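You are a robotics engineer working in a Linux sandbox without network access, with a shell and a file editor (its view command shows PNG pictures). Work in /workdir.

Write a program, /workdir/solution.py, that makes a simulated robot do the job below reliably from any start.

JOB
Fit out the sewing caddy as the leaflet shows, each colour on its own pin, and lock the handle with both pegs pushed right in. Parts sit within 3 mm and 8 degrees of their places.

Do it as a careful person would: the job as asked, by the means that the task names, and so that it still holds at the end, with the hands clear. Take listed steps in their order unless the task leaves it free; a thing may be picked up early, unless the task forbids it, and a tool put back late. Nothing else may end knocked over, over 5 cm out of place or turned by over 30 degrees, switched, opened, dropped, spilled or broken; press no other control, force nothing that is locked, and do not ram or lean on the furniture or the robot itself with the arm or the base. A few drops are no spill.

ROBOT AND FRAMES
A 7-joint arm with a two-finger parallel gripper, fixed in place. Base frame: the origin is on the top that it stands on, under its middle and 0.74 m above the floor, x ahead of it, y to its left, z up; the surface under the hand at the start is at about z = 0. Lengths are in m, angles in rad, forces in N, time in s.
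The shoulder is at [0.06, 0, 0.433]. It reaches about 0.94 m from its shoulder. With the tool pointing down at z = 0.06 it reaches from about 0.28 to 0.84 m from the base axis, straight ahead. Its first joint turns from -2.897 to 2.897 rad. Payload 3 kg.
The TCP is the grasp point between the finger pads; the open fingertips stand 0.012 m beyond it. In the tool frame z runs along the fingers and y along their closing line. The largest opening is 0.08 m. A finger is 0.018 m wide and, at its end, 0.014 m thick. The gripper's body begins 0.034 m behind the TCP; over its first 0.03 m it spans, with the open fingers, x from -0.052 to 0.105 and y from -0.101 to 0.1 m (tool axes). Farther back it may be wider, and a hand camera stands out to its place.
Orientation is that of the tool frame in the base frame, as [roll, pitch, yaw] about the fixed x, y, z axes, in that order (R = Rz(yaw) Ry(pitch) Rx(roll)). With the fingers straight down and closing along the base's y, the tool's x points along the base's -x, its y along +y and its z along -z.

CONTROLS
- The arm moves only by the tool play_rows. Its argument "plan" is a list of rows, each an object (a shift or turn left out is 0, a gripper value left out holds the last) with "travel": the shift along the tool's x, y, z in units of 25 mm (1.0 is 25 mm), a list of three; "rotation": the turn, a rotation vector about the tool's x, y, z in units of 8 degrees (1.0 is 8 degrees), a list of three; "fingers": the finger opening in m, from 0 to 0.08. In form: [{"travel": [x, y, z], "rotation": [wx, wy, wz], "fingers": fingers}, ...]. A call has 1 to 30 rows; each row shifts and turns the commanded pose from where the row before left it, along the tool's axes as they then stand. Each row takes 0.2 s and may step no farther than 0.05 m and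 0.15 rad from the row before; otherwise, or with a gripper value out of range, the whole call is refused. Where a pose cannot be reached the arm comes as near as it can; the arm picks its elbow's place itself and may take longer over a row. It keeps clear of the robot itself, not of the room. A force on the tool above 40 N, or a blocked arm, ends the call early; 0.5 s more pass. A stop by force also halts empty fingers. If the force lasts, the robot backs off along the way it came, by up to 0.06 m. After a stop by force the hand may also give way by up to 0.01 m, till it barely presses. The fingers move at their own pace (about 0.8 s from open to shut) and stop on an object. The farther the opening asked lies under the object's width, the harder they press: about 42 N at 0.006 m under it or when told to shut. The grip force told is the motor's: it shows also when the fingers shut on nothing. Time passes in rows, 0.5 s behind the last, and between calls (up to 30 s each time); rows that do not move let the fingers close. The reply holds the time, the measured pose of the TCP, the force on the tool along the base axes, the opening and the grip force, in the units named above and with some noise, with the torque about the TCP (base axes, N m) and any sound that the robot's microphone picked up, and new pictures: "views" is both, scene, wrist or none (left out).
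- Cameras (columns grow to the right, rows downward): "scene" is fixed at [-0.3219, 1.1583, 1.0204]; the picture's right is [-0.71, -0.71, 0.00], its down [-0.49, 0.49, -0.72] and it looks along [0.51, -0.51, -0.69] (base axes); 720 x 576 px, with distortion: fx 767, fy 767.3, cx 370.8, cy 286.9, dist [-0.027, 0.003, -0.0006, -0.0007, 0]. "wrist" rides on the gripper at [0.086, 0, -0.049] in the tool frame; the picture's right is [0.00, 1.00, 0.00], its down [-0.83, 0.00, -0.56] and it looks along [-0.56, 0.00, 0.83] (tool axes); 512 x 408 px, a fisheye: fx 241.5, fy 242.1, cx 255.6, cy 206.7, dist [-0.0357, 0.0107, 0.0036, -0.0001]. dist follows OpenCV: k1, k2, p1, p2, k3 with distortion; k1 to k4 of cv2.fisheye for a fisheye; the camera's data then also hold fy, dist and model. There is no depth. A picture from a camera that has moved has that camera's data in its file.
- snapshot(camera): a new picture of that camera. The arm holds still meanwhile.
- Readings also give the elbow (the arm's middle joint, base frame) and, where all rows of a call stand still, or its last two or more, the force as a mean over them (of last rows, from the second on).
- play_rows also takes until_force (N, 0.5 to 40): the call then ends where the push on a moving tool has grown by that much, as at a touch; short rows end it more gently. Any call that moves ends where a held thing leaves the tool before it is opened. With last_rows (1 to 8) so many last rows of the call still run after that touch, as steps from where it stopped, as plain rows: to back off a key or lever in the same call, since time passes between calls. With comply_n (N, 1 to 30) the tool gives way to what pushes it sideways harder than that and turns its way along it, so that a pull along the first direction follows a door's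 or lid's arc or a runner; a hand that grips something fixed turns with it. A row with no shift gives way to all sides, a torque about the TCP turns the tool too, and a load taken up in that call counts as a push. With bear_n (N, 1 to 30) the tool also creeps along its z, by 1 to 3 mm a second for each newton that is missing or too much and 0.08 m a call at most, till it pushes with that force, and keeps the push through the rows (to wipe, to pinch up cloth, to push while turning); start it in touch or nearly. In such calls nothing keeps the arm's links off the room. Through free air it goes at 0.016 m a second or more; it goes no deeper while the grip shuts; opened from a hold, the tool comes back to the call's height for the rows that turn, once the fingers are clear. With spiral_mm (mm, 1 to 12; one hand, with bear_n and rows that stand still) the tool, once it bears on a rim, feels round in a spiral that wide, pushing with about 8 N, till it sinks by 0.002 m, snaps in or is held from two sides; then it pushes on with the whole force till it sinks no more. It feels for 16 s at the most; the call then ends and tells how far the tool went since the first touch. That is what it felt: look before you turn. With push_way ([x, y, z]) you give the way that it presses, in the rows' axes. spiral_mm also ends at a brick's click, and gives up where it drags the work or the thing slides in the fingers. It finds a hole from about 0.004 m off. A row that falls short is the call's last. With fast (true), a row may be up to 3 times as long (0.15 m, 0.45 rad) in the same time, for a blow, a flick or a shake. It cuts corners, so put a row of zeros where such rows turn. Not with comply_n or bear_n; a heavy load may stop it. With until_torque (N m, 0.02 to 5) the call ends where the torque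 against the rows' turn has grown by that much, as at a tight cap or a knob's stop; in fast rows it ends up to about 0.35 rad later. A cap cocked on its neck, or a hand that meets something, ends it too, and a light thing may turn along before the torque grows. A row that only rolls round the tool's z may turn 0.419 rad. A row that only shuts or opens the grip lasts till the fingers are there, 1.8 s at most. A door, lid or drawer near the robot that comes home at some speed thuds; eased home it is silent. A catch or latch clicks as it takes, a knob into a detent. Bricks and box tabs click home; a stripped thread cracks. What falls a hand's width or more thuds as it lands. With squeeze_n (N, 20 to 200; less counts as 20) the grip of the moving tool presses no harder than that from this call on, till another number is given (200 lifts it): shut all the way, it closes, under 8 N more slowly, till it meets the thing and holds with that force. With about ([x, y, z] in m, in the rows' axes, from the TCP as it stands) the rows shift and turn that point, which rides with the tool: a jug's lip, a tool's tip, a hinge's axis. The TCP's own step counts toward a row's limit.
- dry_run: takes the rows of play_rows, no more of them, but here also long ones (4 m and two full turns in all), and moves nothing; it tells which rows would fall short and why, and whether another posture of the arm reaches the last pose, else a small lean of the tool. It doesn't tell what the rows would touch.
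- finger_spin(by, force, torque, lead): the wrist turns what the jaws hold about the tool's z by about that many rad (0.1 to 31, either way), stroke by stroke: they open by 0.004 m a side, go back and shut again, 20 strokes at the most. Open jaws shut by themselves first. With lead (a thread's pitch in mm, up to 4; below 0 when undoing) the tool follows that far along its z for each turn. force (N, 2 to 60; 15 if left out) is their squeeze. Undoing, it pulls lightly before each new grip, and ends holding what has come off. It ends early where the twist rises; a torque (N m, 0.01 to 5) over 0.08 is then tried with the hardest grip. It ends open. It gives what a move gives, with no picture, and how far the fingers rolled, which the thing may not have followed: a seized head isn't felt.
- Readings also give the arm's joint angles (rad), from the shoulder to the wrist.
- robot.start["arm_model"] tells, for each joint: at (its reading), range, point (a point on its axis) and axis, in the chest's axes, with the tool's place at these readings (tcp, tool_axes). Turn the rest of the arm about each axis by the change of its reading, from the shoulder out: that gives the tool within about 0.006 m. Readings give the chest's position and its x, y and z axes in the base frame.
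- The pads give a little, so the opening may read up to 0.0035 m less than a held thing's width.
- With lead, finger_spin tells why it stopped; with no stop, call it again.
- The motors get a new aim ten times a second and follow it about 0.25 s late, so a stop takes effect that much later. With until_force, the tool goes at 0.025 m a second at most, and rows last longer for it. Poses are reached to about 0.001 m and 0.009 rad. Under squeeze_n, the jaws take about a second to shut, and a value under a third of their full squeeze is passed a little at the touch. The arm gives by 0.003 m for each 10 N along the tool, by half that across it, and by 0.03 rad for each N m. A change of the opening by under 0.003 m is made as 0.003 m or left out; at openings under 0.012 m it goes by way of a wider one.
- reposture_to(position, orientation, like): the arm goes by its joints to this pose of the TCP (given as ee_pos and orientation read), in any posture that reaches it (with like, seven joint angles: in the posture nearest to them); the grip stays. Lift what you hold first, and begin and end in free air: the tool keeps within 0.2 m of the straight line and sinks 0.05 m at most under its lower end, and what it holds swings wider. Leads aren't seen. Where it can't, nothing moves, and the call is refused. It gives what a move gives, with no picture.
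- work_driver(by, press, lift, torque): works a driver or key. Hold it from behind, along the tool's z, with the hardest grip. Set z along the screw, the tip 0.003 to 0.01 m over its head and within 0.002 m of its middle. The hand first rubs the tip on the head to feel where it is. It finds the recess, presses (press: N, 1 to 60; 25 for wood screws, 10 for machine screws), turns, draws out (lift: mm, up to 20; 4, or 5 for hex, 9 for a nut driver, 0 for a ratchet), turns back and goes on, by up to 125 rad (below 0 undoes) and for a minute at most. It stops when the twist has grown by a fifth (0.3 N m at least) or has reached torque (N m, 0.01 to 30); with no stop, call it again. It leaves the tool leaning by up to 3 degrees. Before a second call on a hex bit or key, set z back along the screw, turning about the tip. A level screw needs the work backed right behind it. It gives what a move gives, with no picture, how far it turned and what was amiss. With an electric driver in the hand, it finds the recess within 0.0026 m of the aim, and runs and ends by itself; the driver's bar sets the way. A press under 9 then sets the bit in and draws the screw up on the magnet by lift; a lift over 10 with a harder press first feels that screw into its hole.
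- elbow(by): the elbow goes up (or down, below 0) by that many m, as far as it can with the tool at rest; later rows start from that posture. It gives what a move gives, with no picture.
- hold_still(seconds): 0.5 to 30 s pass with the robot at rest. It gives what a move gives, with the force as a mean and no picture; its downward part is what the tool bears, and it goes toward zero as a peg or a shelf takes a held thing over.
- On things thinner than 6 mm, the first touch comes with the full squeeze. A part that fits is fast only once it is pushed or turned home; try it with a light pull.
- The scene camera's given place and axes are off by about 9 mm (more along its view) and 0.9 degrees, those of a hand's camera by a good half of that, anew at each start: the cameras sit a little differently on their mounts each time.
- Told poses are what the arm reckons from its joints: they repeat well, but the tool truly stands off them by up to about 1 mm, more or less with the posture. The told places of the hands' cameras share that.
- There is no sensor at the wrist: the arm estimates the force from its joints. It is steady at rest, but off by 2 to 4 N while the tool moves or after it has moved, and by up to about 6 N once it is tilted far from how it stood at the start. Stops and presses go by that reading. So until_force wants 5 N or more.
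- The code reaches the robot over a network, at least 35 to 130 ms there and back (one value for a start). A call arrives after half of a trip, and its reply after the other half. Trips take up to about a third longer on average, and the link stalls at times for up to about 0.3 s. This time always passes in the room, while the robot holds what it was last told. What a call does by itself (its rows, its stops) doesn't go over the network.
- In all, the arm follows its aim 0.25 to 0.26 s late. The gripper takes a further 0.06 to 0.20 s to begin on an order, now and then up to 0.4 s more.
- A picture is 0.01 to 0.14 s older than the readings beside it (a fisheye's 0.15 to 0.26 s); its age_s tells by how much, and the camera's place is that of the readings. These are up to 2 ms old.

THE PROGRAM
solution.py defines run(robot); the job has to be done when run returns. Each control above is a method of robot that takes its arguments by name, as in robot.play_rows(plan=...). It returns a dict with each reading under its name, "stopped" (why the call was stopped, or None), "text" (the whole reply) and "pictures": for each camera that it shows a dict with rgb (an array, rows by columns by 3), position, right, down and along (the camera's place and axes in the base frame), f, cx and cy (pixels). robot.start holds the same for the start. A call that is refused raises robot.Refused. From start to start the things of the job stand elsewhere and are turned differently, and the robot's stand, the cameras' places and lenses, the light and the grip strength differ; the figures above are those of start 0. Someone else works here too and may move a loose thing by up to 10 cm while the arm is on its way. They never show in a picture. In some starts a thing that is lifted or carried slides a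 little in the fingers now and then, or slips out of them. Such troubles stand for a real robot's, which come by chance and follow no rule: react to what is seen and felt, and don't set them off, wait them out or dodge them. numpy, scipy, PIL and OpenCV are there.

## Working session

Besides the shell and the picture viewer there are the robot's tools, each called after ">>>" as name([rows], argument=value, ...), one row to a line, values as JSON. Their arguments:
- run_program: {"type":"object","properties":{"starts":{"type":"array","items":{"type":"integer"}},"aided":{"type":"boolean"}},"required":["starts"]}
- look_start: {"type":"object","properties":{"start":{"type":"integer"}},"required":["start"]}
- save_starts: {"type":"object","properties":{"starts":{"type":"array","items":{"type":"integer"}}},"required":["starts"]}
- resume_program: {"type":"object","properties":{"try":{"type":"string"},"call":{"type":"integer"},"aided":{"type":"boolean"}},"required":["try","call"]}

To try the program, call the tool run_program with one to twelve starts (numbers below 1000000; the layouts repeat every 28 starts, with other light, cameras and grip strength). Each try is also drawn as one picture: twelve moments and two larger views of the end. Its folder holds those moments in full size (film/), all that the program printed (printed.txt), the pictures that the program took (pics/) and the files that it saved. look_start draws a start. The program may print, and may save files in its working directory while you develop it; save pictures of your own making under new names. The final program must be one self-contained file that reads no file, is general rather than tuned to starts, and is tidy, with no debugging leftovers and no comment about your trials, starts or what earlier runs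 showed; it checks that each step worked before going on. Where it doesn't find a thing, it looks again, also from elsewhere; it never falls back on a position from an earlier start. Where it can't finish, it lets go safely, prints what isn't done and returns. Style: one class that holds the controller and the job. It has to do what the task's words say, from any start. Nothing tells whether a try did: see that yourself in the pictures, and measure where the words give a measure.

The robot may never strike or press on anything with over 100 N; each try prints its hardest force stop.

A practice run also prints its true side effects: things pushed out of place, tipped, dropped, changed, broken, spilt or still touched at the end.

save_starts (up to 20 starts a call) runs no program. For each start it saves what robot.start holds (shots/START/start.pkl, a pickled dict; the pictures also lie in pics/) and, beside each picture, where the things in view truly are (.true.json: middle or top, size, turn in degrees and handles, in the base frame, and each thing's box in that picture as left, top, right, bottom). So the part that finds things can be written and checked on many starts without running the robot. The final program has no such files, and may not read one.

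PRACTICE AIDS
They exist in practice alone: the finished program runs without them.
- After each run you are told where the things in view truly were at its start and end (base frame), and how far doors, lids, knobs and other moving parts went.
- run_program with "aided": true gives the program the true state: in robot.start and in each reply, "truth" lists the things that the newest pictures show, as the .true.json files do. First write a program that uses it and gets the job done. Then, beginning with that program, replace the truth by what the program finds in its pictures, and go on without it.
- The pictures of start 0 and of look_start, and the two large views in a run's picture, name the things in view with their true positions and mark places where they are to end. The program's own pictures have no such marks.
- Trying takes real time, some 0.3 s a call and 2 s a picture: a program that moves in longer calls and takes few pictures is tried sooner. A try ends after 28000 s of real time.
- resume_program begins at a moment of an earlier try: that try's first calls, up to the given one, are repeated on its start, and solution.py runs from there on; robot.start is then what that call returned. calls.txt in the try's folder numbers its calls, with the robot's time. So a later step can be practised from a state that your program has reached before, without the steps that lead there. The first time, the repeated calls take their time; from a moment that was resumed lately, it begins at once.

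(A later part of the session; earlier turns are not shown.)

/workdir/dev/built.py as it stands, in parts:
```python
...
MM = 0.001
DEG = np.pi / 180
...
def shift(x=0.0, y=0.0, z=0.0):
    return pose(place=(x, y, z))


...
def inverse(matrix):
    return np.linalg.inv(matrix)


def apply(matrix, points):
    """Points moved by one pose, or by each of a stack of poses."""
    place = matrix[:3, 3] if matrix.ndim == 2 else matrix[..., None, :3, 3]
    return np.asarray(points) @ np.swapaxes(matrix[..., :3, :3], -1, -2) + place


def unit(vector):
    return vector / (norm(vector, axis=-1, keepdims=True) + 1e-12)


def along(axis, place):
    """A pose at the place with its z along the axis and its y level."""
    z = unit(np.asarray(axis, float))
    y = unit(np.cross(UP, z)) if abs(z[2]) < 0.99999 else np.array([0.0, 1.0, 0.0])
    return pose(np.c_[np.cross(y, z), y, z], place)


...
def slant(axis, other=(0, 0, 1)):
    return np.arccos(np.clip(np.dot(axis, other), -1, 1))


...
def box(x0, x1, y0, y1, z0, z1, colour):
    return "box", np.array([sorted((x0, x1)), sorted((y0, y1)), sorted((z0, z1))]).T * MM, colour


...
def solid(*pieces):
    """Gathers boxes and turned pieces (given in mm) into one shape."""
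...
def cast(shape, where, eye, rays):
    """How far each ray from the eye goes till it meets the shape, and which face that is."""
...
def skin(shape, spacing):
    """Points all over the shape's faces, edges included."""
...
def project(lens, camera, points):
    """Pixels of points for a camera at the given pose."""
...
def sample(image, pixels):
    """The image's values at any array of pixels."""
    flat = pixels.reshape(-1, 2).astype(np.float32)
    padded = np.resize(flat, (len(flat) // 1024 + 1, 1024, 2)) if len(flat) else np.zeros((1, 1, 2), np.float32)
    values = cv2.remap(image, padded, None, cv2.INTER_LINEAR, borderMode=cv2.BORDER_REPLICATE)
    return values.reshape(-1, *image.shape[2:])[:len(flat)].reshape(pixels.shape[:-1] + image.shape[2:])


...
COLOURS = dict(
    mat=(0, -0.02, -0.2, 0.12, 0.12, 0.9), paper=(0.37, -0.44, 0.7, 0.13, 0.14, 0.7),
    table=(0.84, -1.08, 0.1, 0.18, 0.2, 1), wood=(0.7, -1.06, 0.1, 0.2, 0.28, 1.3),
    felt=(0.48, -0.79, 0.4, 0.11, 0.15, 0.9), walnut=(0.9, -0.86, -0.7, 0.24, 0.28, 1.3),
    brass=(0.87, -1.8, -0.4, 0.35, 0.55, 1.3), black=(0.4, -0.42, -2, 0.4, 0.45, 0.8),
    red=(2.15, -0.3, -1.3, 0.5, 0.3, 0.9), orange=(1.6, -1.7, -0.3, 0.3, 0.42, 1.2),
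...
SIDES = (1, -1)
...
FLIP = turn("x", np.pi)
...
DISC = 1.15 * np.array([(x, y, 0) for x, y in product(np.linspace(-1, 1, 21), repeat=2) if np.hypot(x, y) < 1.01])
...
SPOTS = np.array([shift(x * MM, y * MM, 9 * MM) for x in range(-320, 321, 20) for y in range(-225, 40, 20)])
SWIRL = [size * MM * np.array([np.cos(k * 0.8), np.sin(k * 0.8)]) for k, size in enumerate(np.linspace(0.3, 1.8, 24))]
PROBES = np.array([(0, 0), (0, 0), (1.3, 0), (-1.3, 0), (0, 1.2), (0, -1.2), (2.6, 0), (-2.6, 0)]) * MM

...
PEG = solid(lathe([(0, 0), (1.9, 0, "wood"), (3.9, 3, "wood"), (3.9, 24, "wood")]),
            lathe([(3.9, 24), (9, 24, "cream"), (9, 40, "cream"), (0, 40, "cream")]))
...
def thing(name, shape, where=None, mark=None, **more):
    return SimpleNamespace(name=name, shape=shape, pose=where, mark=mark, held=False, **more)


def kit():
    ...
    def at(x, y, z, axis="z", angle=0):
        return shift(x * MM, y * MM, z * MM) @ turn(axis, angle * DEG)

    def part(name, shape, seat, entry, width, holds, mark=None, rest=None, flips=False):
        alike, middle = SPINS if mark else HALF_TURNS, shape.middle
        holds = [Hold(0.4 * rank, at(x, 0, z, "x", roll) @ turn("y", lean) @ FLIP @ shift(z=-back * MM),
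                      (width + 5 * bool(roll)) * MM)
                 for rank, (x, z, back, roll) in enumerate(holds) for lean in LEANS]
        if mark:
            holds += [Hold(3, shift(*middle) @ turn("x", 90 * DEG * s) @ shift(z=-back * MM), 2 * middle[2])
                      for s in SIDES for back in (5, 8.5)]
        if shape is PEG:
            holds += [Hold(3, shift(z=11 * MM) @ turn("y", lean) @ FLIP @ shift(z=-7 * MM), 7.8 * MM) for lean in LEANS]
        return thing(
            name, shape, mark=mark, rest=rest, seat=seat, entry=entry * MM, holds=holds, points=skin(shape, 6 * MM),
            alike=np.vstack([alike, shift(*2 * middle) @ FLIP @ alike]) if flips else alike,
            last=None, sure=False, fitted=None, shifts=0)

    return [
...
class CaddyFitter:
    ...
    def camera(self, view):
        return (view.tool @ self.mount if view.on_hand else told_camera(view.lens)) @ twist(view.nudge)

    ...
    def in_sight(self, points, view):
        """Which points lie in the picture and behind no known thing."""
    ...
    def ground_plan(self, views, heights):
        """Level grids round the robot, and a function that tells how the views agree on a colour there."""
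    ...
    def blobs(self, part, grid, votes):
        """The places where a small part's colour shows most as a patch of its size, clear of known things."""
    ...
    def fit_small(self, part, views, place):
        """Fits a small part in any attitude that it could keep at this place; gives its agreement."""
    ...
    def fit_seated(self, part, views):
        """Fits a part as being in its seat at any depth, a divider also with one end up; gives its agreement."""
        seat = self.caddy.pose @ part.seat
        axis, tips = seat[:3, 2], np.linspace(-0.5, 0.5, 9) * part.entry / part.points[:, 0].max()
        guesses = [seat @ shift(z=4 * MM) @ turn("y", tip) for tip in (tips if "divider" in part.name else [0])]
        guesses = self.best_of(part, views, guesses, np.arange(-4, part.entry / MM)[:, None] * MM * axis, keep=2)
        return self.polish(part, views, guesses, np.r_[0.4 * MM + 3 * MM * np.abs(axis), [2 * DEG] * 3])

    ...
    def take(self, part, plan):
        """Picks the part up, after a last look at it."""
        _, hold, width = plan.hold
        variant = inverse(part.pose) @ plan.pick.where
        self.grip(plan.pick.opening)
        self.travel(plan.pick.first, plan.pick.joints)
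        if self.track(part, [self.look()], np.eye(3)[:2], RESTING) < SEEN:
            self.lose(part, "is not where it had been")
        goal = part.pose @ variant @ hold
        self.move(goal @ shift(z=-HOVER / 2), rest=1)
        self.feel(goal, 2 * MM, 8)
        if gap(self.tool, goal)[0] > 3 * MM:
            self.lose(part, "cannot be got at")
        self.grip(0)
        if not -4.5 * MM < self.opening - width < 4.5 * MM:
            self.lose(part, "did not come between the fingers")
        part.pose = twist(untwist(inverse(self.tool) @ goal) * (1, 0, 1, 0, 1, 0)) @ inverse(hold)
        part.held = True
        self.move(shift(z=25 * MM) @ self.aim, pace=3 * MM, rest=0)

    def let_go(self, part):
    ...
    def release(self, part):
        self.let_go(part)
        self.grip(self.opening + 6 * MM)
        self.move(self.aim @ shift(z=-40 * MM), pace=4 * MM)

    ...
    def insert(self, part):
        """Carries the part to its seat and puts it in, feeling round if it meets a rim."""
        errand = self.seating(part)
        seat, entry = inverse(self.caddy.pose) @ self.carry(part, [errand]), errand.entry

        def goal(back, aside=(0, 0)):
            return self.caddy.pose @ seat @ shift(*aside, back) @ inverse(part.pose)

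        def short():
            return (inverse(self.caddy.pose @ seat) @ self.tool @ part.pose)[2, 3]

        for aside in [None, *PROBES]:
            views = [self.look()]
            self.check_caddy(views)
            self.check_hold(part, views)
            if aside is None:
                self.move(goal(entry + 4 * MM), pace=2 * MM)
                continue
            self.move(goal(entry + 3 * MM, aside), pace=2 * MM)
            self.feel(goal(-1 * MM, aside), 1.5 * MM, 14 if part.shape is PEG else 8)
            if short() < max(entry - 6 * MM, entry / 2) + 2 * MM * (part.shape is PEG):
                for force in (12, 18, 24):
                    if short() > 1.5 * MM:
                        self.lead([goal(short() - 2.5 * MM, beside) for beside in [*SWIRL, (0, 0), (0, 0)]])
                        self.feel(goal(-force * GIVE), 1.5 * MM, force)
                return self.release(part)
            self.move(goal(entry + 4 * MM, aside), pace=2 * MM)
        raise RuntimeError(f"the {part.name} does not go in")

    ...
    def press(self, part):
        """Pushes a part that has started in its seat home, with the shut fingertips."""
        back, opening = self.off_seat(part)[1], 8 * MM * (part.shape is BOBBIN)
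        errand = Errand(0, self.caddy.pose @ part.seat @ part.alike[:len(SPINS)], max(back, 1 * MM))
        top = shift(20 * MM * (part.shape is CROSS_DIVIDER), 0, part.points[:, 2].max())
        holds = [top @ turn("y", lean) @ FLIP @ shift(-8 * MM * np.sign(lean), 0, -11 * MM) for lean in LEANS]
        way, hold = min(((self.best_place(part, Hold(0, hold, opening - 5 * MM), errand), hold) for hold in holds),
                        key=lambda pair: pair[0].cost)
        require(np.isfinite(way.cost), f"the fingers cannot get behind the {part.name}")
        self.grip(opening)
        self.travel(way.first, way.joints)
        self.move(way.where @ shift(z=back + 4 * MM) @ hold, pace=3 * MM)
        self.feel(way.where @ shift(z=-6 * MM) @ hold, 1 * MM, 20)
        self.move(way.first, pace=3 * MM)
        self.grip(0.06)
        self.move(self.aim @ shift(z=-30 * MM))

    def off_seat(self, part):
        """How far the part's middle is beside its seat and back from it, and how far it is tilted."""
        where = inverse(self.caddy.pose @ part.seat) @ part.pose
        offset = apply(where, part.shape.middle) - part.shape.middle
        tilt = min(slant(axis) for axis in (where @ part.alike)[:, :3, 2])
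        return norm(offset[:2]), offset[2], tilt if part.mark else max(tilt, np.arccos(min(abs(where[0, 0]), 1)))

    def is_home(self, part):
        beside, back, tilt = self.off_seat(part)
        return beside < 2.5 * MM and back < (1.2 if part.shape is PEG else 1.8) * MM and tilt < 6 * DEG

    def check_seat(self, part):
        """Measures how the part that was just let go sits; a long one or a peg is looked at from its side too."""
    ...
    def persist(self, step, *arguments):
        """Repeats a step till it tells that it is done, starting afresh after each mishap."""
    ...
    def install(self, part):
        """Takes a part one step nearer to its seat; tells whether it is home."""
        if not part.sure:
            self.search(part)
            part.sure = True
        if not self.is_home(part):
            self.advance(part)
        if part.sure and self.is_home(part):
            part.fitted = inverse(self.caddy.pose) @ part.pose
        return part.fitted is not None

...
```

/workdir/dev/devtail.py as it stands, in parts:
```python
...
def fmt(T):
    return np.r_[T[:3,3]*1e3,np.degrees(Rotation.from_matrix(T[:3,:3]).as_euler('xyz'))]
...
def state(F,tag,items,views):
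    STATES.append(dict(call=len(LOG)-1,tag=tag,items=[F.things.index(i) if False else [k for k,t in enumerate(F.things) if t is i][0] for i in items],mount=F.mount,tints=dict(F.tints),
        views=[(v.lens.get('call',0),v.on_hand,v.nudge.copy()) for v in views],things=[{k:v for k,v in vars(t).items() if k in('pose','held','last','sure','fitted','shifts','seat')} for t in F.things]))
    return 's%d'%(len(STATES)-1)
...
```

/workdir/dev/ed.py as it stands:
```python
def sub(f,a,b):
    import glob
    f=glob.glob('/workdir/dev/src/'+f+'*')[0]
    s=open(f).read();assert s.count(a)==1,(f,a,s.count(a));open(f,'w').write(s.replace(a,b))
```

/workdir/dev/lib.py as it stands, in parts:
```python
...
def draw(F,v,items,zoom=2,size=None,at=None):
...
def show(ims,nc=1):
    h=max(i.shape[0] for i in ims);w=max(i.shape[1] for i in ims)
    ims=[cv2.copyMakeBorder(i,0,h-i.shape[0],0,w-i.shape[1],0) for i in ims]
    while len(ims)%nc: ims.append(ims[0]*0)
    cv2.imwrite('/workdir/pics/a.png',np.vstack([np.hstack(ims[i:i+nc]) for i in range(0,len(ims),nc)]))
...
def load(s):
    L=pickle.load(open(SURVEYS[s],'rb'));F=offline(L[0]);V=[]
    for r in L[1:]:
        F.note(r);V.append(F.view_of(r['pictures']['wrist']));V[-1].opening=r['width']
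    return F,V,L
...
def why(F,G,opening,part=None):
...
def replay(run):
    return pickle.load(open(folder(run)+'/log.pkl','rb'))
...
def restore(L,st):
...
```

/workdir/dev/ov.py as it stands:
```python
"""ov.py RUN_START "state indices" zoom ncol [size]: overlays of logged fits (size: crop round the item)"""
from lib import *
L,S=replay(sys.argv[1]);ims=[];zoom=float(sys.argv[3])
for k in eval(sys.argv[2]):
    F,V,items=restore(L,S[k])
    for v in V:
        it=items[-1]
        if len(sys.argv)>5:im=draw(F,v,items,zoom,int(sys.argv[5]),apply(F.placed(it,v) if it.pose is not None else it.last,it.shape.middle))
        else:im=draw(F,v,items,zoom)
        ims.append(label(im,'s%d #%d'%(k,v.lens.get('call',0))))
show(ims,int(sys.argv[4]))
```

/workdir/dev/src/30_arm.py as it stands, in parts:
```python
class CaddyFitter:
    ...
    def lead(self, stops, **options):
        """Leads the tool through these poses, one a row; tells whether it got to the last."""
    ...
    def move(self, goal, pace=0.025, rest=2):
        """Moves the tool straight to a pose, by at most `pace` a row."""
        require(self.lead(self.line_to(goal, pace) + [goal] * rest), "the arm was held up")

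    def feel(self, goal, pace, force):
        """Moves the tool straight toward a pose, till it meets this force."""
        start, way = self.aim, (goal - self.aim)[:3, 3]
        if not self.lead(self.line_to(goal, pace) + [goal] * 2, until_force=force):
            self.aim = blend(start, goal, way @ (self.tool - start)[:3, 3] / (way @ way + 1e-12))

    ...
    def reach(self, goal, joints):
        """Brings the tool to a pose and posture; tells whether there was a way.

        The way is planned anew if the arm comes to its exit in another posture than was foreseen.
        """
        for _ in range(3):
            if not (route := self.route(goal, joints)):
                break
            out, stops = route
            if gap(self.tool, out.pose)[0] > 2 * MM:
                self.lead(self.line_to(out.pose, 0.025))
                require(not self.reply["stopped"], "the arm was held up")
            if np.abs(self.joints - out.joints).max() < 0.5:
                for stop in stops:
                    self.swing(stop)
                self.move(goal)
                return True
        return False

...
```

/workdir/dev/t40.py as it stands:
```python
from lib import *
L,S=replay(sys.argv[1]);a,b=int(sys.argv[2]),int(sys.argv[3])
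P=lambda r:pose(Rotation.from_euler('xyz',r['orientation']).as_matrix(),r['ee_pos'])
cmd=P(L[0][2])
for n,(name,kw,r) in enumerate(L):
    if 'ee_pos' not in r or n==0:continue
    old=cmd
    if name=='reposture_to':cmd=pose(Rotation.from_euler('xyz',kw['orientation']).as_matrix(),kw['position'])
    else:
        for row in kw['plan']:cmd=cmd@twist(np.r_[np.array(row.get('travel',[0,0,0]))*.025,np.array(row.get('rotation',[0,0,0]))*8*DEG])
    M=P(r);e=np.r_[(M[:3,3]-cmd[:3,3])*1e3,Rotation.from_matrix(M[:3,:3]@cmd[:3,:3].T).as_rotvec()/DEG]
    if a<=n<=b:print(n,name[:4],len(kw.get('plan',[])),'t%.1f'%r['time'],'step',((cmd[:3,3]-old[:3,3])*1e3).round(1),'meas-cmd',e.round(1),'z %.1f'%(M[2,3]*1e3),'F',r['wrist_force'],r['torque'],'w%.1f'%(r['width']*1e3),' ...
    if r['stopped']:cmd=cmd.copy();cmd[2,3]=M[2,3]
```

```bash
cd /workdir/dev; cat > e3.py <<'E'
from ed import sub
sub('20_','''        return thing(
            name, shape, mark=mark, rest=rest, seat=seat, entry=entry * MM, holds=holds, points=skin(shape, 6 * MM),
            alike=np.vstack([alike, shift(*2 * middle) @ FLIP @ alike]) if flips else alike,
            last=None, sure=False, fitted=None, shifts=0)
''','''        points = skin(shape, 6 * MM)
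        return thing(
            name, shape, mark=mark, rest=rest, seat=seat, entry=entry * MM, holds=holds, points=points,
            ends=middle + np.outer(SIDES, (0 if mark else points[:, 0].max(), 0, 0)),
            alike=np.vstack([alike, shift(*2 * middle) @ FLIP @ alike]) if flips else alike,
            last=None, sure=False, fitted=None, shifts=0, tries=0, presses=0)
''')
sub('42_','part.entry / part.points[:, 0].max()','part.entry / part.points[:, 0].max()')
sub('60_','''        self.move(shift(z=25 * MM) @ self.aim, pace=3 * MM, rest=0)
''','''        self.move(shift(z=36 * MM) @ self.aim, pace=3 * MM, rest=0)
''')
sub('60_','''        """Carries the part to its seat and puts it in, feeling round if it meets a rim."""
''','''        """Carries the part to its seat and puts it in, feeling round if it meets a rim.

        A long part goes in with a swirl: with one end on a rim it would tip in the fingers unfelt.
        """
''')
sub('60_','''        for aside in [None, *PROBES]:
''','''        for aside in [None, *PROBES[part.tries:]]:
''')
sub('60_','''            self.feel(goal(-1 * MM, aside), 1.5 * MM, 14 if part.shape is PEG else 8)
''','''            swirl = zip(np.linspace(entry + 1 * MM, entry - 9 * MM, len(SWIRL)), aside + 1.2 * MM * unit(SWIRL))
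            if part.mark or self.lead([goal(*row) for row in swirl] + [goal(entry - 9 * MM, aside)], until_force=18):
                self.feel(goal(-1 * MM, aside), 1.5 * MM, 14 if part.shape is PEG else 8)
''')
sub('60_','''                return self.release(part)
''','''                part.tries, part.presses = part.tries + 1, 0
                return self.release(part)
''')
sub('15_','''SWIRL = [size * MM * np.array([np.cos(k * 0.8), np.sin(k * 0.8)]) for k, size in enumerate(np.linspace(0.3, 1.8, 24))]
''','''SWIRL = np.array([(np.cos(0.8 * k), np.sin(0.8 * k)) for k in range(24)]) * np.linspace(0.3, 1.8, 24)[:, None] * MM
''')
sub('60_','''        self.move(way.first, pace=3 * MM)
''','''        part.presses += 1
        self.move(way.first, pace=3 * MM)
''')
sub('60_','''        """How far the part's middle is beside its seat and back from it, and how far it is tilted."""
        where = inverse(self.caddy.pose @ part.seat) @ part.pose
        offset = apply(where, part.shape.middle) - part.shape.middle
        tilt = min(slant(axis) for axis in (where @ part.alike)[:, :3, 2])
        return norm(offset[:2]), offset[2], tilt if part.mark else max(tilt, np.arccos(min(abs(where[0, 0]), 1)))

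    def is_home(self, part):
        beside, back, tilt = self.off_seat(part)
        return beside < 2.5 * MM and back < (1.2 if part.shape is PEG else 1.8) * MM and tilt < 6 * DEG
''','''        """How far the part is beside its seat, how far its higher end is back from it, and how far it is askew."""
        where = inverse(self.caddy.pose @ part.seat) @ part.pose
        offsets = apply(where, part.ends) - part.shape.middle
        askew = max(slant((where @ part.alike)[:, :3, 2]).min(), 0 if part.mark else np.arccos(min(abs(where[0, 0]), 1)))
        return np.array([norm(offsets.mean(0)[:2]), offsets[:, 2].max(), askew])

    def is_home(self, part, leeway=1):
        limits = np.array([2.5 * MM, 1.2 * MM if part.shape is PEG else 2 * MM, 6 * DEG])
        return (self.off_seat(part) < leeway * limits).all()
''')
sub('70_','''        beside, back, tilt = self.off_seat(part)
        if beside < 3 * MM and tilt < 8 * DEG and back < part.entry - 2 * MM:
            self.press(part)
''','''        started = (self.off_seat(part) < (3 * MM, part.entry - (2 if part.mark else 5) * MM, 10 * DEG)).all()
        if started and (part.presses < 2 or part.shape is PEG):
            self.press(part)
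''')
sub('70_','''not self.is_home(part):
                part.last, part.fitted''','''not self.is_home(part, leeway=2):
                part.last, part.fitted''')
sub('70_','''        for _ in range(3):
            for part in parts:
                if part.fitted is None:
                    self.persist(self.install, part)
            self.persist(self.inspect)
            if all(part.fitted is not None for part in parts):
                return
''','''        for looked_over in (False, True):
            if looked_over:
                self.persist(self.inspect)
            for part in parts:
                if part.fitted is None:
                    self.persist(self.install, part)
''')
E
python e3.py; sed -i "s/'fitted','shifts','seat')/'fitted','shifts','seat','tries','presses')/" devtail.py; export OMP_NUM_THREADS=1; python worlds.py "['027_21','027_22','027_24','027_25','027_26','027_27']"; for s in 21 22; do f=../runs/027_start$s/trace.txt; n=$(grep -n "LOSE needle\|make_way peg" $f | head -1| cut -d: -f1); sed -n "$((n-12)),$((n+40))p" $f | sed -e 's/play_rows stopped in //; s/: the force on the tool changed by as much as was ask//'| cut -c1-150; echo; done
```

```text
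21 [('red re', [328, -138, 35, 180]), ('yellow', [264, -32, 35, 180]), ('purple', [206, -30, 35, 180]), ('peg', [-245, -168, 18, 91]), ('peg', [219, -203, 26, 94])]
22 [('red re', [275, -54, 35, 180]), ('yellow', [284, -2, 35, 180]), ('blue r', [275, -129, 35, 180]), ('purple', [229, 14, 35, 180]), ('bobbin', [340, -124, 15, 180]), ('peg', [220, -204, 26, 94]), ('peg', [-242, -282, 11, 90])]
24 [('red re', [265, -33, 35, 180]), ('orange', [215, -115, 35, 180]), ('blue r', [400, -157, 14, 91]), ('purple', [208, 12, 35, 180]), ('bobbin', [317, -128, 15, 180]), ('peg', [213, -258, 19, 92]), ('peg', [213, -258, 19, 92])]
25 [('red re', [259, -75, 35, 180]), ('needle', [405, -8, 12, 90]), ('bobbin', [356, -96, 15, 180]), ('peg', [206, -229, 18, 90]), ('peg', [-222, -204, 27, 94])]
26 [('green ', [186, -127, 36, 180]), ('thimbl', [378, -73, 10, 92]), ('needle', [406, 26, 12, 90]), ('bobbin', [339, -123, 15, 180]), ('peg', [221, -203, 28, 91]), ('peg', [-219, -239, 20, 95])]
27 [('red re', [263, -24, 35, 180]), ('yellow', [310, 33, 35, 180]), ('blue r', [275, -129, 35, 179]), ('needle', [408, -39, 10, 90]), ('bobbin', [340, -125, 15, 180]), ('peg', [174, -358, 11, 94]), ('peg', [-242, -259, 18, 94])]
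    seat thimble 0.51 [0.3 1.  2.7] err[-0.5 -0.5  0.4] tilt 3/0 s122
  -> True cpu 10
== needle case #310 t698 s123
  search needle case #310 t698 s124
    found s125 cpu 3
      needle case 0.44 err[-0.5  0.  -0.3] tilt 0/0
  plan needle case cpu 0 cost 0.0 hold [  0.   0.  60. 180.   0.   0.] pick cost 0.0 tilt 0 errand 0.0
  take needle case #324 t725 s126
    track needle case  0.44 err[-0.6  0.  -0.2] tilt 0/0 s127
    width 22.2 force 30.7
  insert needle case #332 t748 s128
      #334 reposture_to the held thing left the tool; the commanded pose is now the measured o  F [-0.2, 1.5, -0.1]
    LOSE needle case slipped out of the fingers #334 t753 s129
  recover #334 t753
== needle case #334 t753 s130
  search needle case #334 t753 s131
    found s132 cpu 2
      needle case 0.50 err[-0.5 -1.2 -1.5] tilt 90/90
  plan needle case cpu 1 None
  plan needle case cpu 4 None
  make_way needle case #347 t779 s133
  plan needle case cpu 1 None
  plan needle case cpu 4 None
  plan needle case cpu 1 None
  plan needle case cpu 3 None
  plan needle case cpu 1 None
  plan needle case cpu 4 None
  plan needle case cpu 2 None
  plan needle case cpu 4 None
  recover #347 t779
== needle case #347 t779 s134
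  search needle case #347 t779 s135
    found s136 cpu 3
      needle case 0.56 err[-0.5 -0.1 -0.7] tilt 90/90
  plan needle case cpu 2 None
  plan needle case cpu 4 None
  make_way needle case #363 t851 s137
  plan needle case cpu 2 None
  plan needle case cpu 4 None
  plan needle case cpu 2 None
  plan needle case cpu 4 None
  plan needle case cpu 1 None
  plan needle case cpu 3 None
  plan needle case cpu 1 None
  plan needle case cpu 3 None
  recover #363 t851
== needle case #365 t885 s138
  search needle case #365 t885 s139
    found s140 cpu 2
      needle case 0.58 err[-0.4 -0.4 -0.4] tilt 90/90
  plan needle case cpu 1 None
  plan needle case cpu 4 None
  make_way needle case #382 t927 s141

    track caddy  0.47 err[-0.1 -0.6 -0.4] tilt 0/0 dyaw -0.0 s185
    track handle held 0.49 err[-0.2  0.1 -0.4] tilt 0/0 dyaw -0.3 s186
    release #443 t1017 off [0.5 0.9 0.1] F [-0.5, 1.6, -0.9]
    track caddy  0.48 err[-0.1 -0.6 -0.4] tilt 0/0 dyaw 0.0 s187
    seat handle 0.52 [0.2 0.  0.6] err[ 0.6  0.5 -0.8] tilt 1/0 dyaw -0.1 s188
  -> True cpu 5
== peg #450 t1031 s189
  search peg #450 t1031 s190
    found s191 cpu 6
      peg 0.30 err[-235.6  -84.    43. ] tilt 161/1
  plan peg cpu 21 None
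  plan peg cpu 21 None
  make_way peg #466 t1061 s192
  plan peg cpu 20 None
  plan peg cpu 20 None
  recover #466 t1061
== peg #468 t1095 s193
  search peg #468 t1095 s194
    found s195 cpu 6
      peg 0.36 err[-229.5 -192.8   27.8] tilt 90/1
  plan peg cpu 19 None
  plan peg cpu 19 None
  make_way peg #485 t1126 s196
  plan peg cpu 19 None
  plan peg cpu 19 None
  recover #485 t1126
== peg #487 t1160 s197
  search peg #487 t1160 s198
    found s199 cpu 5
      peg 0.00 none
    found s200 cpu 14
      peg 0.35 err[-461.7  -78.5   16.7] tilt 91/1
  plan peg cpu 13 cost 7.9 hold [  8.   0.  41. 180.  90.   0.] pick cost 3.9 tilt 15 errand 0.0
  plan peg cpu 12 cost 7.6 hold [ -8.   0.  38. 180. -90.   0.] pick cost 3.3 tilt 15 errand 0.0
  take peg #539 t1256 s201
    track peg  0.45 err[-461.6  -78.6   16.7] tilt 91/1 s202
      #545 row 18  F [-4.3, -0.5, -1.7]
    LOSE peg cannot be got at #545 t1298 s203
  recover #545 t1298
== peg #547 t1302 s204
  search peg #547 t1302 s205
    found s206 cpu 3
      peg 0.46 err[-461.5  -78.6   16.6] tilt 92/1
  plan peg cpu 12 cost 9.1 hold [ -8.   0.  38. 180. -90.   0.] pick cost 5.1 tilt 15 errand 0.0
  plan peg cpu 12 cost 9.2 hold [  8.   0.  41. 180.  90.   0.] pick cost 4.3 tilt 15 errand 0.0
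  take peg #564 t1333 s207
    track peg  0.42 err[-461.4  -78.6   16.5] tilt 92/1 s208
      #571 row 18  F [-1.9, 1.6, -1.4]
    LOSE peg cannot be got at #571 t1377 s209
  recover #571 t1377
== peg #573 t1381 s210
  search peg #573 t1381 s211
    found s212 cpu 3
```

```bash
cd /workdir/dev; export OMP_NUM_THREADS=1; python ov.py 027_22 "[191,195]" 1 4; f=../runs/027_start22/trace.txt; sed -n '/#573 t1381 s210/,$p' $f | sed -e 's/play_rows stopped in //; s/: the force on the tool changed by as much as was ask//'| cut -c1-150 | head -60; python t40.py 027_22 543 546; python t40.py 027_22 570 572
```

```text
== peg #573 t1381 s210
  search peg #573 t1381 s211
    found s212 cpu 3
      peg 0.45 err[-461.5  -78.6   16.5] tilt 92/1
  plan peg cpu 13 cost 9.5 hold [ -8.   0.  38. 180. -90.   0.] pick cost 3.7 tilt 15 errand 0.0
  plan peg cpu 12 cost 9.0 hold [ -8.   0.  41. 180. -90.   0.] pick cost 4.2 tilt 15 errand 0.0
  take peg #590 t1415 s213
    track peg  0.48 err[-461.2  -78.5   16.5] tilt 92/1 s214
      #596 row 18  F [-2.1, -1.1, 0.1]
    LOSE peg cannot be got at #596 t1460 s215
  recover #596 t1460
== peg #598 t1464 s216
  search peg #598 t1464 s217
    found s218 cpu 2
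      peg 0.46 err[-461.7  -78.6   16.7] tilt 91/1
  plan peg cpu 11 cost 8.5 hold [  8.   0.  41. 180.  90.   0.] pick cost 4.0 tilt 15 errand 0.0
  plan peg cpu 11 cost 8.4 hold [ -8.   0.  38. 180. -90.   0.] pick cost 3.6 tilt 15 errand 0.0
  take peg #615 t1494 s219
    track peg  0.50 err[-461.6  -78.7   16.7] tilt 91/1 s220
      #621 row 17  F [-0.9, 2.5, -0.8]
    width 16.0 force 45.0
  insert peg #623 t1541 s221
    track caddy  0.38 err[ 0.8 -0.6 -0.2] tilt 0/0 dyaw -0.2 s222
    track peg held 0.38 err[-421.8 -143.9   35.3] tilt 91/1 s223
    track caddy  0.40 err[ 1.  -0.8 -0.2] tilt 0/0 dyaw -0.3 s224
    track peg held 0.40 err[-413.1 -143.2   35.2] tilt 90/1 s225
      #631 row 9e  F [4.3, 0.6, -1.2]
    release #633 t1563 off [ 0.4 11.2  0.3] F [-10.6, -1.7, -1.4]
    track caddy  0.46 err[ 0.1 -0.4 -0.2] tilt 0/0 dyaw -0.2 s226
    seat peg 0.47 [ 0.5 10.9  1. ] err[-397.8 -143.4   35.5] tilt 89/1 s227
  -> False cpu 35
== peg #640 t1578 s228
  press peg #640 t1578 s229
    track caddy  0.47 err[ 0.2 -0.4 -0.1] tilt 0/0 dyaw -0.1 s230
    seat peg 0.44 [ 0.2 -0.4  1. ] err[-383.4 -143.4   35.7] tilt 91/1 s231
  -> True cpu 4
== peg #654 t1613 s232
  search peg #654 t1613 s233
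    found s234 cpu 2
      peg 0.42 err[-0.5  0.2 -0.5] tilt 93/1
  plan peg cpu 12 None
  plan peg cpu 13 cost 11.5 hold [  7.   0.  11. 180.  90.   0.] pick cost 0.5 tilt 3 errand 7.0
  take peg #668 t1638 s235
    track peg  0.45 err[-0.3  0.1 -0.6] tilt 93/1 s236
    width 6.1 force 45.2
  set_down peg #676 t1688 s237
    track peg held 0.37 err[-0.2 -0.1 -0.7] tilt 89/2 s238
      #682 row 11  F [-1.6, 0.5, -2.0]
    release #682 t1703 off [ 117.1 -411.2    0.2] F [-1.6, 0.5, -2.0]
  -> False cpu 36
== peg #684 t1707 s239
  search peg #684 t1707 s240
    found s241 cpu 3
      peg 0.52 err[-0.6 -0.  -0.7] tilt 92/9
  plan peg cpu 6 cost 3.6 hold [  7.   0.  39. 180.  80.   0.] pick cost 2.1 tilt 12 errand 0.0
  take peg #698 t1735 s242
    track peg  0.55 err[-0.4  0.2 -0.8] tilt 92/9 s243
    width 16.2 force 44.6
  insert peg #706 t1762 s244
    track caddy  0.28 err[-0.  -0.6 -0.2] tilt 0/0 dyaw 0.0 s245
543 play 2 t1293.0 step [0. 0. 0.] meas-cmd [-0.6  0.   0.2 -0.2  0.  -0. ] z 95.5 F [-1.4, 0.5, -1.5] [0.09, -0.29, -0.17] w25.3 
544 play 3 t1294.2 step [  0.7   8.5 -31.4] meas-cmd [ 0.3  0.1  0.1 -0.2 -0.  -0.2] z 64.0 F [-2.0, -0.4, -1.4] [0.13, -0.32, 0.0] w25.3 
545 play 19 t1298.4 step [  0.7   8.4 -31.4] meas-cmd [ 0.  -1.3  2.8 -0.2  0.  -0.1] z 35.3 F [-4.3, -0.5, -1.7] [0.24, -0.53, -0.18] w25.3 STOP
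546 play 1 t1299.2 step [0. 0. 0.] meas-cmd [ 0.  -1.3 -0.1 -0.2  0.  -0.1] z 35.2 F [-4.2, -0.5, -2.1] [0.24, -0.53, -0.18] w32.5 
570 play 3 t1372.5 step [  1.    8.6 -31.5] meas-cmd [-0.2  0.4 -0.1 -0.1  0.2 -0. ] z 63.3 F [-0.7, -0.1, -1.3] [0.06, -0.13, -0.03] w25.2 
571 play 19 t1376.7 step [  1.    8.4 -31.4] meas-cmd [-0.2 -0.8  3.1 -0.1  0.2 -0. ] z 35.1 F [-1.9, 1.6, -1.4] [-0.05, -0.28, -0.03] w25.2 STOP
572 play 1 t1377.7 step [0. 0. 0.] meas-cmd [-0.2 -0.8  0.  -0.1  0.2 -0. ] z 35.1 F [-2.0, 1.7, -2.0] [-0.05, -0.28, -0.05] w32.1 
```

View /workdir/pics/a.png

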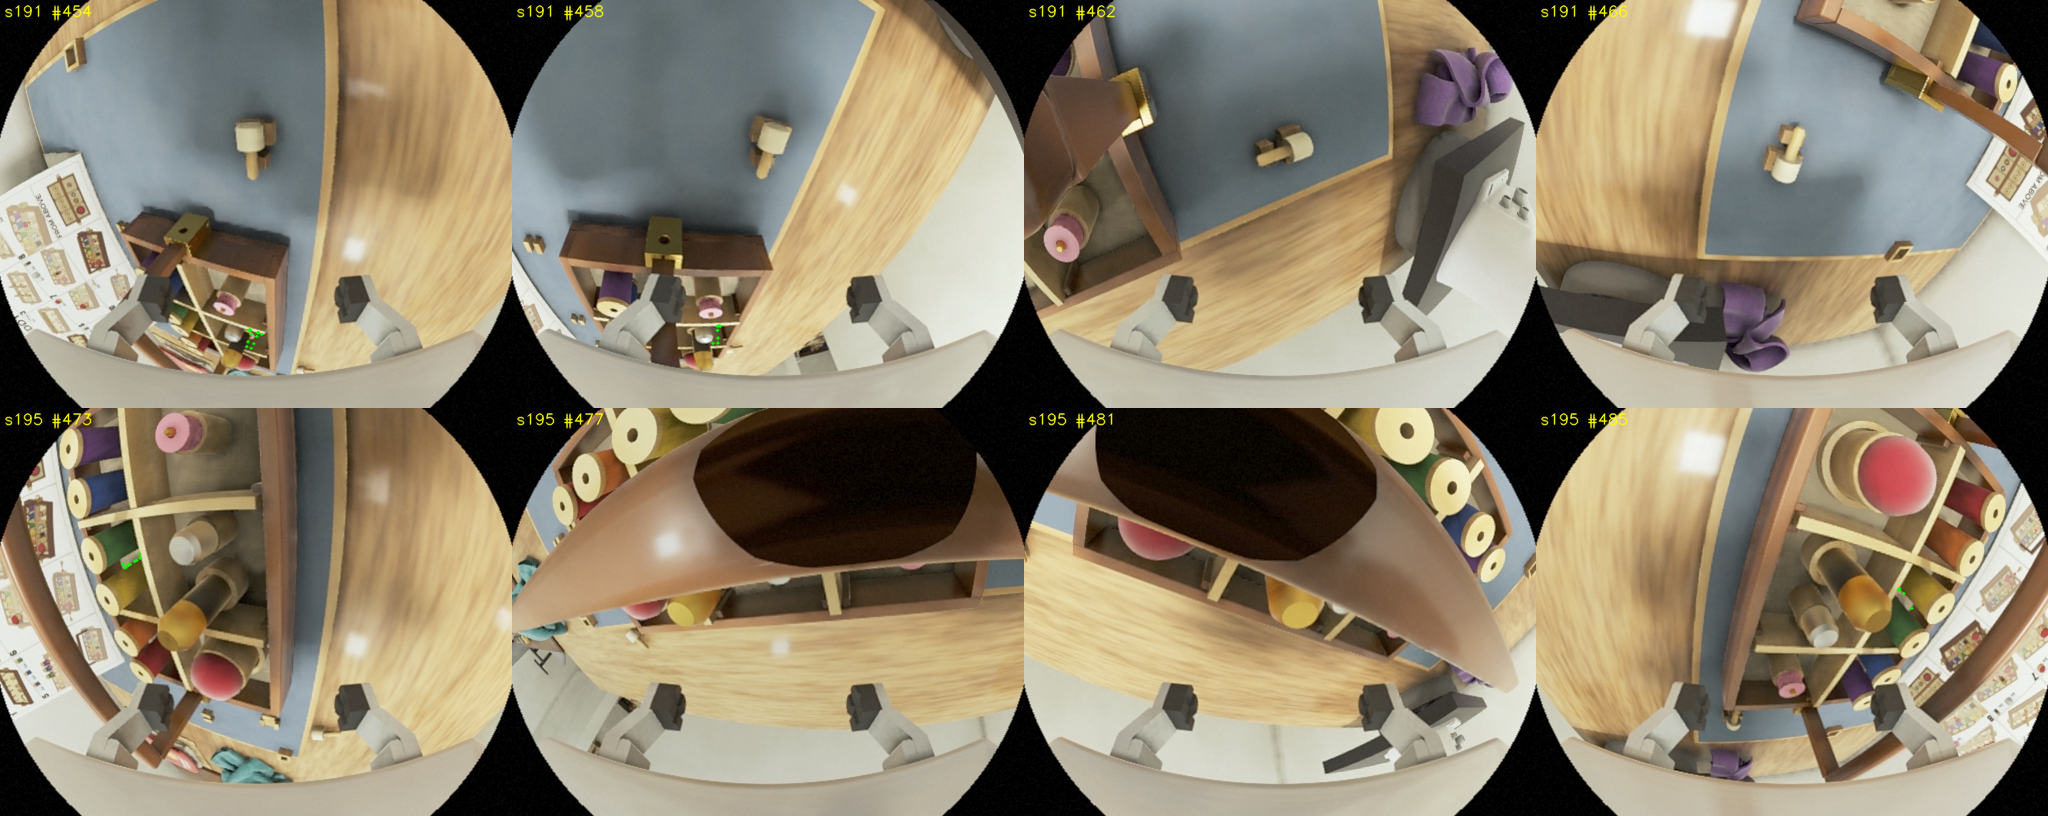

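```bash
cd /workdir/dev; export OMP_NUM_THREADS=1; cat > t66.py <<'E'
from lib import *
L,S=replay('027_22');F,V,items=restore(L,S[191]);p=items[0];last=restore(L,S[190])[2][0].last
print(apply(last,(0,0,.032))*1e3);p.pose=None
grid,votes=F.ground_plan(V,np.array([12,25,45,70])*MM)
for place,st in F.blobs(p,grid,votes):print(place*1e3,'%.2f'%st,'%.2f'%F.fit_small(p,V,place),fmt(p.pose));p.pose=None
print('%.2f'%F.fit_small(p,V,apply(last,(0,0,.032))*(1,1,0)),fmt(p.pose))
c=apply(last,(0,0,.032))
for v in V:print(sample(v.tones,project(v.lens,F.camera(v),c[None]+(0,0,.006))))
print(COLOURS['cream'])
for k in (203,209,215):
    F,V,items=restore(L,S[k]);print(why(F,F.tool,F.opening,None),fmt(inverse(F.mat.pose)@F.tool),fmt(inverse(F.mat.pose)@items[0].pose))
ims=[]
F,V,items=restore(L,S[206])
for v in V:ims.append(draw(F,v,[F.rests,items[0]],6,400,apply(items[0].pose,PEG.middle)))
show(ims,4)
E
python t66.py
```

```text
[ 267.45 -163.68   25.01]
[ 710. -272.    0.] 0.29 0.06 [ 713.03 -277.84    8.59   -0.     -0.      0.  ]
[ 482. -380.    0.] 0.28 0.00 [ 463.13 -352.47   14.38  177.75   83.54 -175.75]
[ 512. -164.    0.] 0.27 0.27 [ 511.96 -169.76   70.95  177.77  -19.   -179.63]
[ 416. -206.    0.] 0.25 0.25 [ 427.94 -238.5    35.59    6.55   89.22  103.11]
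[ 608. -242.    0.] 0.25 0.06 [ 616.   -251.32   28.71   -2.58   -8.48    0.45]
0.47 [ 299.63 -163.63   26.2   179.82   87.82    0.19]
[[ 0.38 -0.89  0.87]]
[[ 0.42 -0.94  0.86]]
[[ 0.42 -0.92  0.71]]
[[ 0.27 -0.68  1.21]]
(0.43, -0.66, 0.6, 0.12, 0.17, 1.1)
m0.20 q4 2.84  [ 238.37 -200.53   35.66  165.17    1.38    0.38] [ 200.27 -204.1    26.6   179.78   88.6  -179.74]
m0.21 q4 2.83  [ 241.47 -201.03   35.46 -165.12   -1.9  -179.31] [ 200.09 -204.23   26.61  179.67   87.94 -179.63]
m0.19 q4 2.85  [ 240.97 -200.93   35.56  165.17    1.61    0.38] [ 199.9  -204.2    26.43 -179.98   88.31 -179.38]
```

View /workdir/pics/a.png

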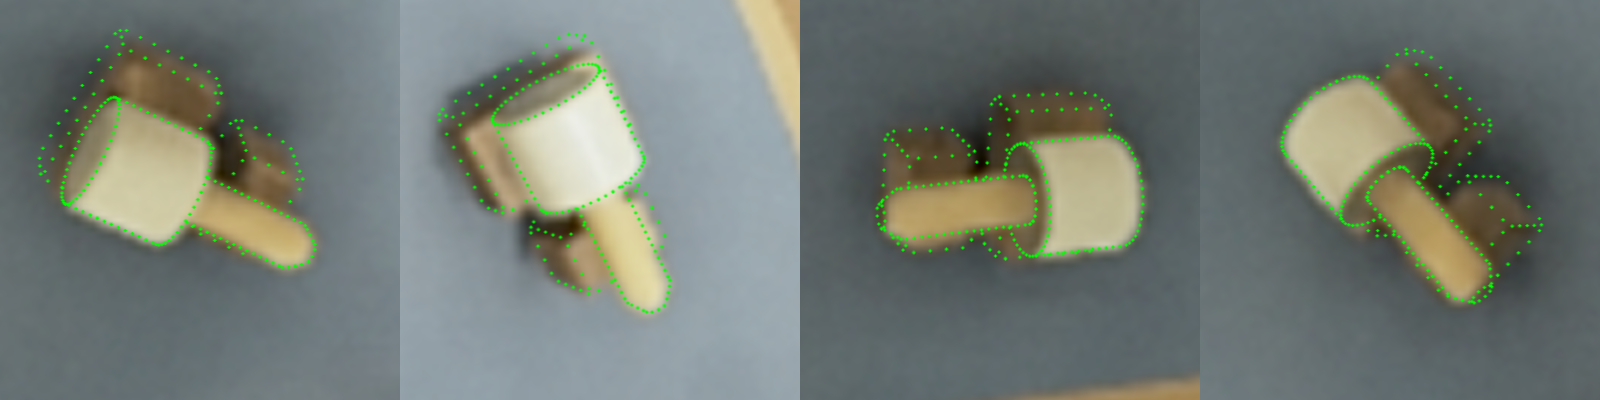

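```bash
cd /workdir/dev; export OMP_NUM_THREADS=1; cat > t66.py <<'E'
from lib import *
L,S=replay('027_22');ims=[]
R=solid(box(225,241,-217.5,-192.5,9,17,'wood'),box(225,241,-217.5,-214.3,17,21,'wood'),box(225,241,-195.7,-192.5,17,21,'wood'),box(206, 217, -213, -197, 9, 22, "wood"))
for k in (226,230,236,243,218):
    F,V,items=restore(L,S[k]);it=thing('r',R,F.mat.pose);at=apply(F.mat.pose,(.225,-.205,.017))
    F.things=[t for t in F.things if t.name!='peg']
    for v in V:
        if F.in_sight(at[None]+(0,0,.01),v)[0] and norm(F.camera(v)[:3,3]-at)<.2:
            ims+=[draw(F,v,[],6,400,at),draw(F,v,[it],6,400,at)]
for k in (202,208):
    F,V,items=restore(L,S[k]);it=thing('r',R,F.mat.pose);at=apply(F.mat.pose,(.225,-.205,.017))
    ims+=[draw(F,V[0],[],5,400,at),draw(F,V[0],[it],5,400,at)]
show(ims[::-1][:12],4)
E
python t66.py
```

```text
(no output)
```

View /workdir/pics/a.png

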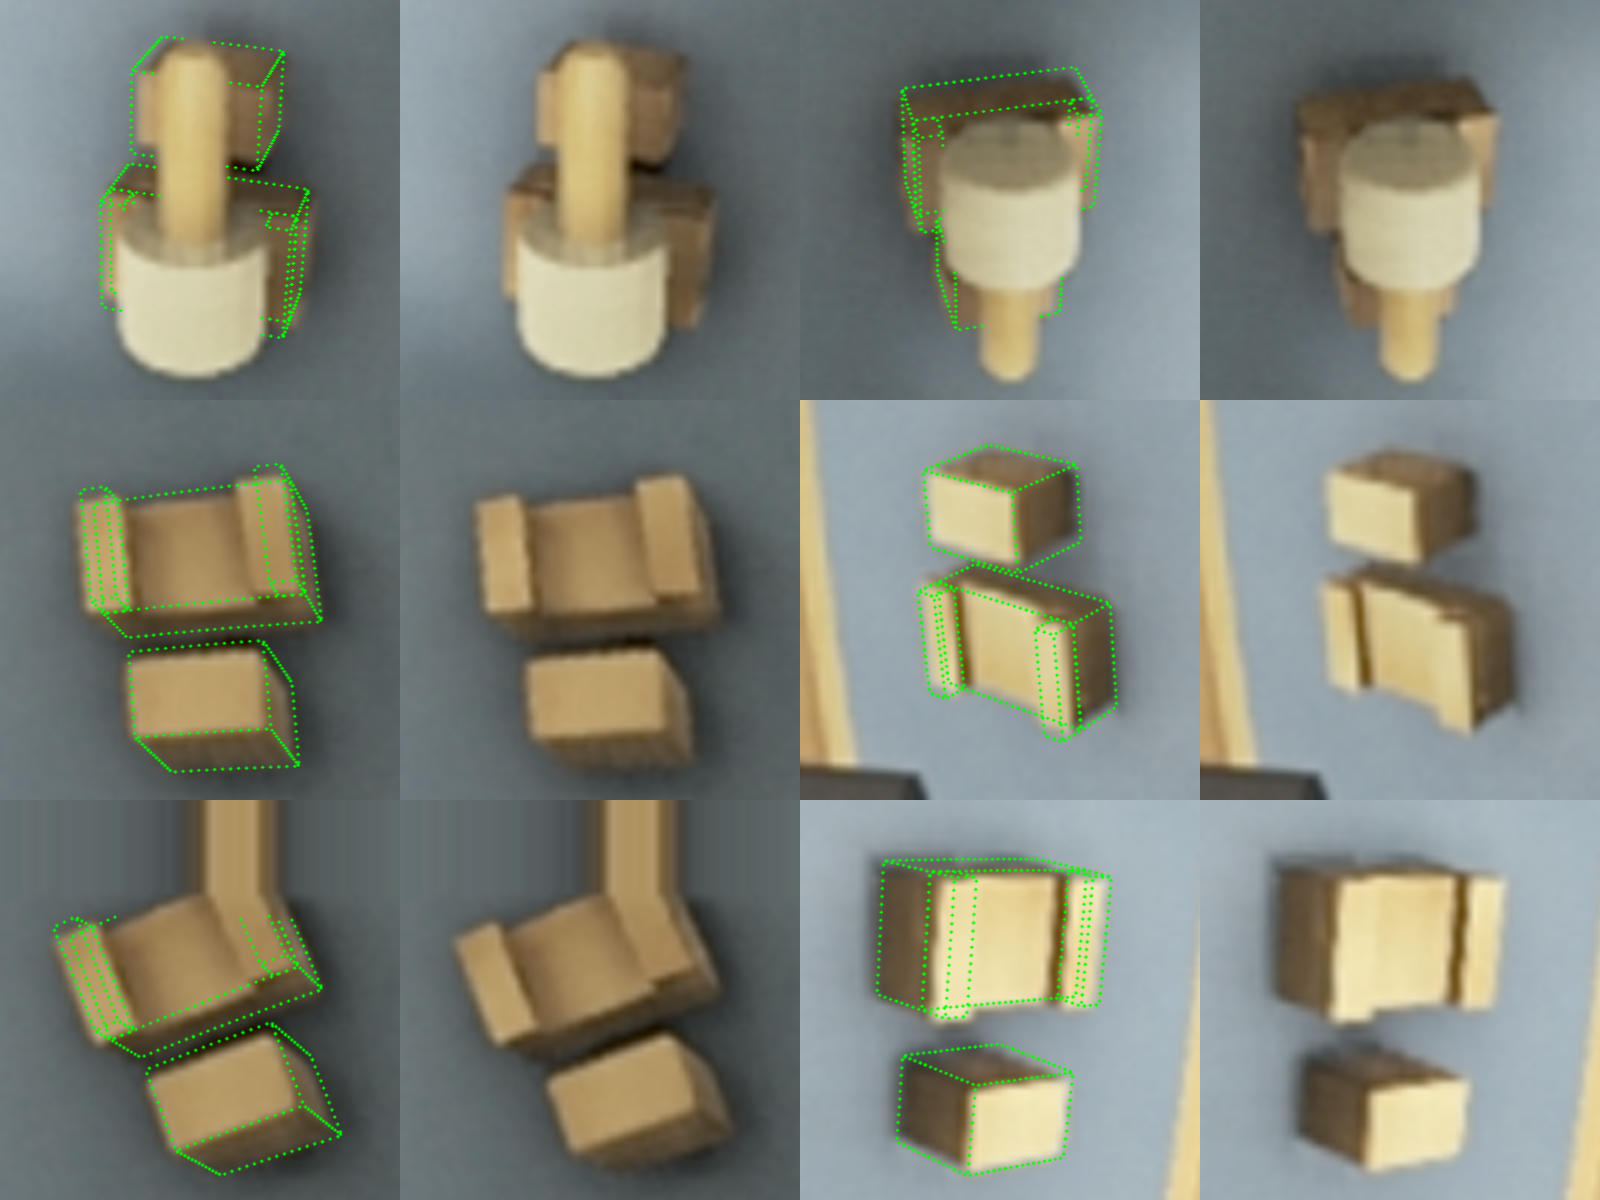

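```bash
cd /workdir/dev; export OMP_NUM_THREADS=1; cat > t67.py <<'E'
from lib import *
for f in sorted(glob.glob('/workdir/runs/02[47]_start*/log.pkl')):
    L,S=pickle.load(open(f,'rb'))
    k=[k for k,s in enumerate(S) if s['tag']=='find'][0];F,V,items=restore(L,S[k]);out=[]
    for p in F.parts[-2:]:
        if p.pose is None:continue
        T=[]
        for v in V:
            cam=F.camera(v);eye=cam[:3,3];c=apply(p.pose,(0,0,.032))
            if norm(c-eye)>.4:continue
            rays=unit(apply(along(c-eye,c),DISC*.005)-eye);d,_=cast(PEG,p.pose,eye,rays);P=(eye+rays*d[:,None])[np.isfinite(d)]
            P=P[F.in_sight(P,v)]
            if len(P)>20:T.append(sample(v.tones,project(v.lens,cam,P)))
        T=np.vstack(T);out.append('%s %s'%(np.median(T,0),T.std(0)))
    c=F.caddy.pose;T=[]
    for v in V:
        P=apply(c,[(x,y,.02) for x in np.arange(-.11,.11,.01) for y in (-.005,.01,.02)]);P=P[F.in_sight(P,v)];T.append(sample(v.tones,project(v.lens,F.camera(v),P)))
    print(f[14:-8],*out,'felt',np.median(np.vstack(T),0))
E
python t67.py
```

```text
024_start59 [ 0.47 -0.76  1.24] [0.08 0.11 0.59] [ 0.45 -0.7   1.5 ] [0.11 0.13 0.58] felt [ 0.5  -0.82  1.08]
024_start64 [ 0.41 -0.76  1.16] [0.07 0.07 0.4 ] [ 0.32 -0.67  1.51] [0.07 0.09 0.35] felt [ 0.44 -0.79  1.12]
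024_start65 [ 0.47 -0.74  1.38] [0.06 0.1  0.44] [ 0.49 -0.83  1.02] [0.08 0.14 0.33] felt [ 0.5  -0.81  1.05]
024_start69 [ 0.44 -0.76  1.31] [0.08 0.13 0.47] [ 0.46 -0.84  1.1 ] [0.08 0.12 0.33] felt [ 0.48 -0.83  0.94]
024_start74 [ 0.42 -0.66  1.12] [0.06 0.11 0.36] [ 0.41 -0.69  1.1 ] [0.08 0.16 0.35] felt [ 0.43 -0.66  1.18]
024_start75 [ 0.49 -0.77  1.18] [0.06 0.1  0.49] [ 0.49 -0.79  1.32] [0.04 0.07 0.38] felt [ 0.49 -0.8   0.74]
024_start76 [ 0.44 -0.7   0.98] [0.06 0.12 0.52] felt [ 0.47 -0.76  0.92]
027_start21 [ 0.45 -0.67  1.43] [0.03 0.1  0.5 ] [ 0.46 -0.69  1.4 ] [0.08 0.15 0.54] felt [ 0.5  -0.8   1.13]
027_start22 [ 0.35 -0.71  1.03] [0.13 0.15 0.39] [ 0.28 -0.62  1.17] [0.08 0.09 0.19] felt [ 0.42 -0.83  0.87]
027_start24 [ 0.44 -0.7   1.11] [0.05 0.1  0.44] [ 0.44 -0.7   1.1 ] [0.05 0.1  0.45] felt [ 0.49 -0.78  0.74]
027_start25 [ 0.4  -0.62  1.2 ] [0.06 0.12 0.41] [ 0.43 -0.73  1.03] [0.09 0.19 0.4 ] felt [ 0.49 -0.8   0.87]
027_start26 [ 0.47 -0.74  1.16] [0.05 0.11 0.46] [ 0.49 -0.75  1.18] [0.08 0.15 0.59] felt [ 0.49 -0.78  0.95]
027_start27 [ 0.46 -0.76  1.  ] [0.04 0.1  0.23] [ 0.45 -0.65  1.2 ] [0.07 0.16 0.34] felt [ 0.48 -0.75  1.02]
```

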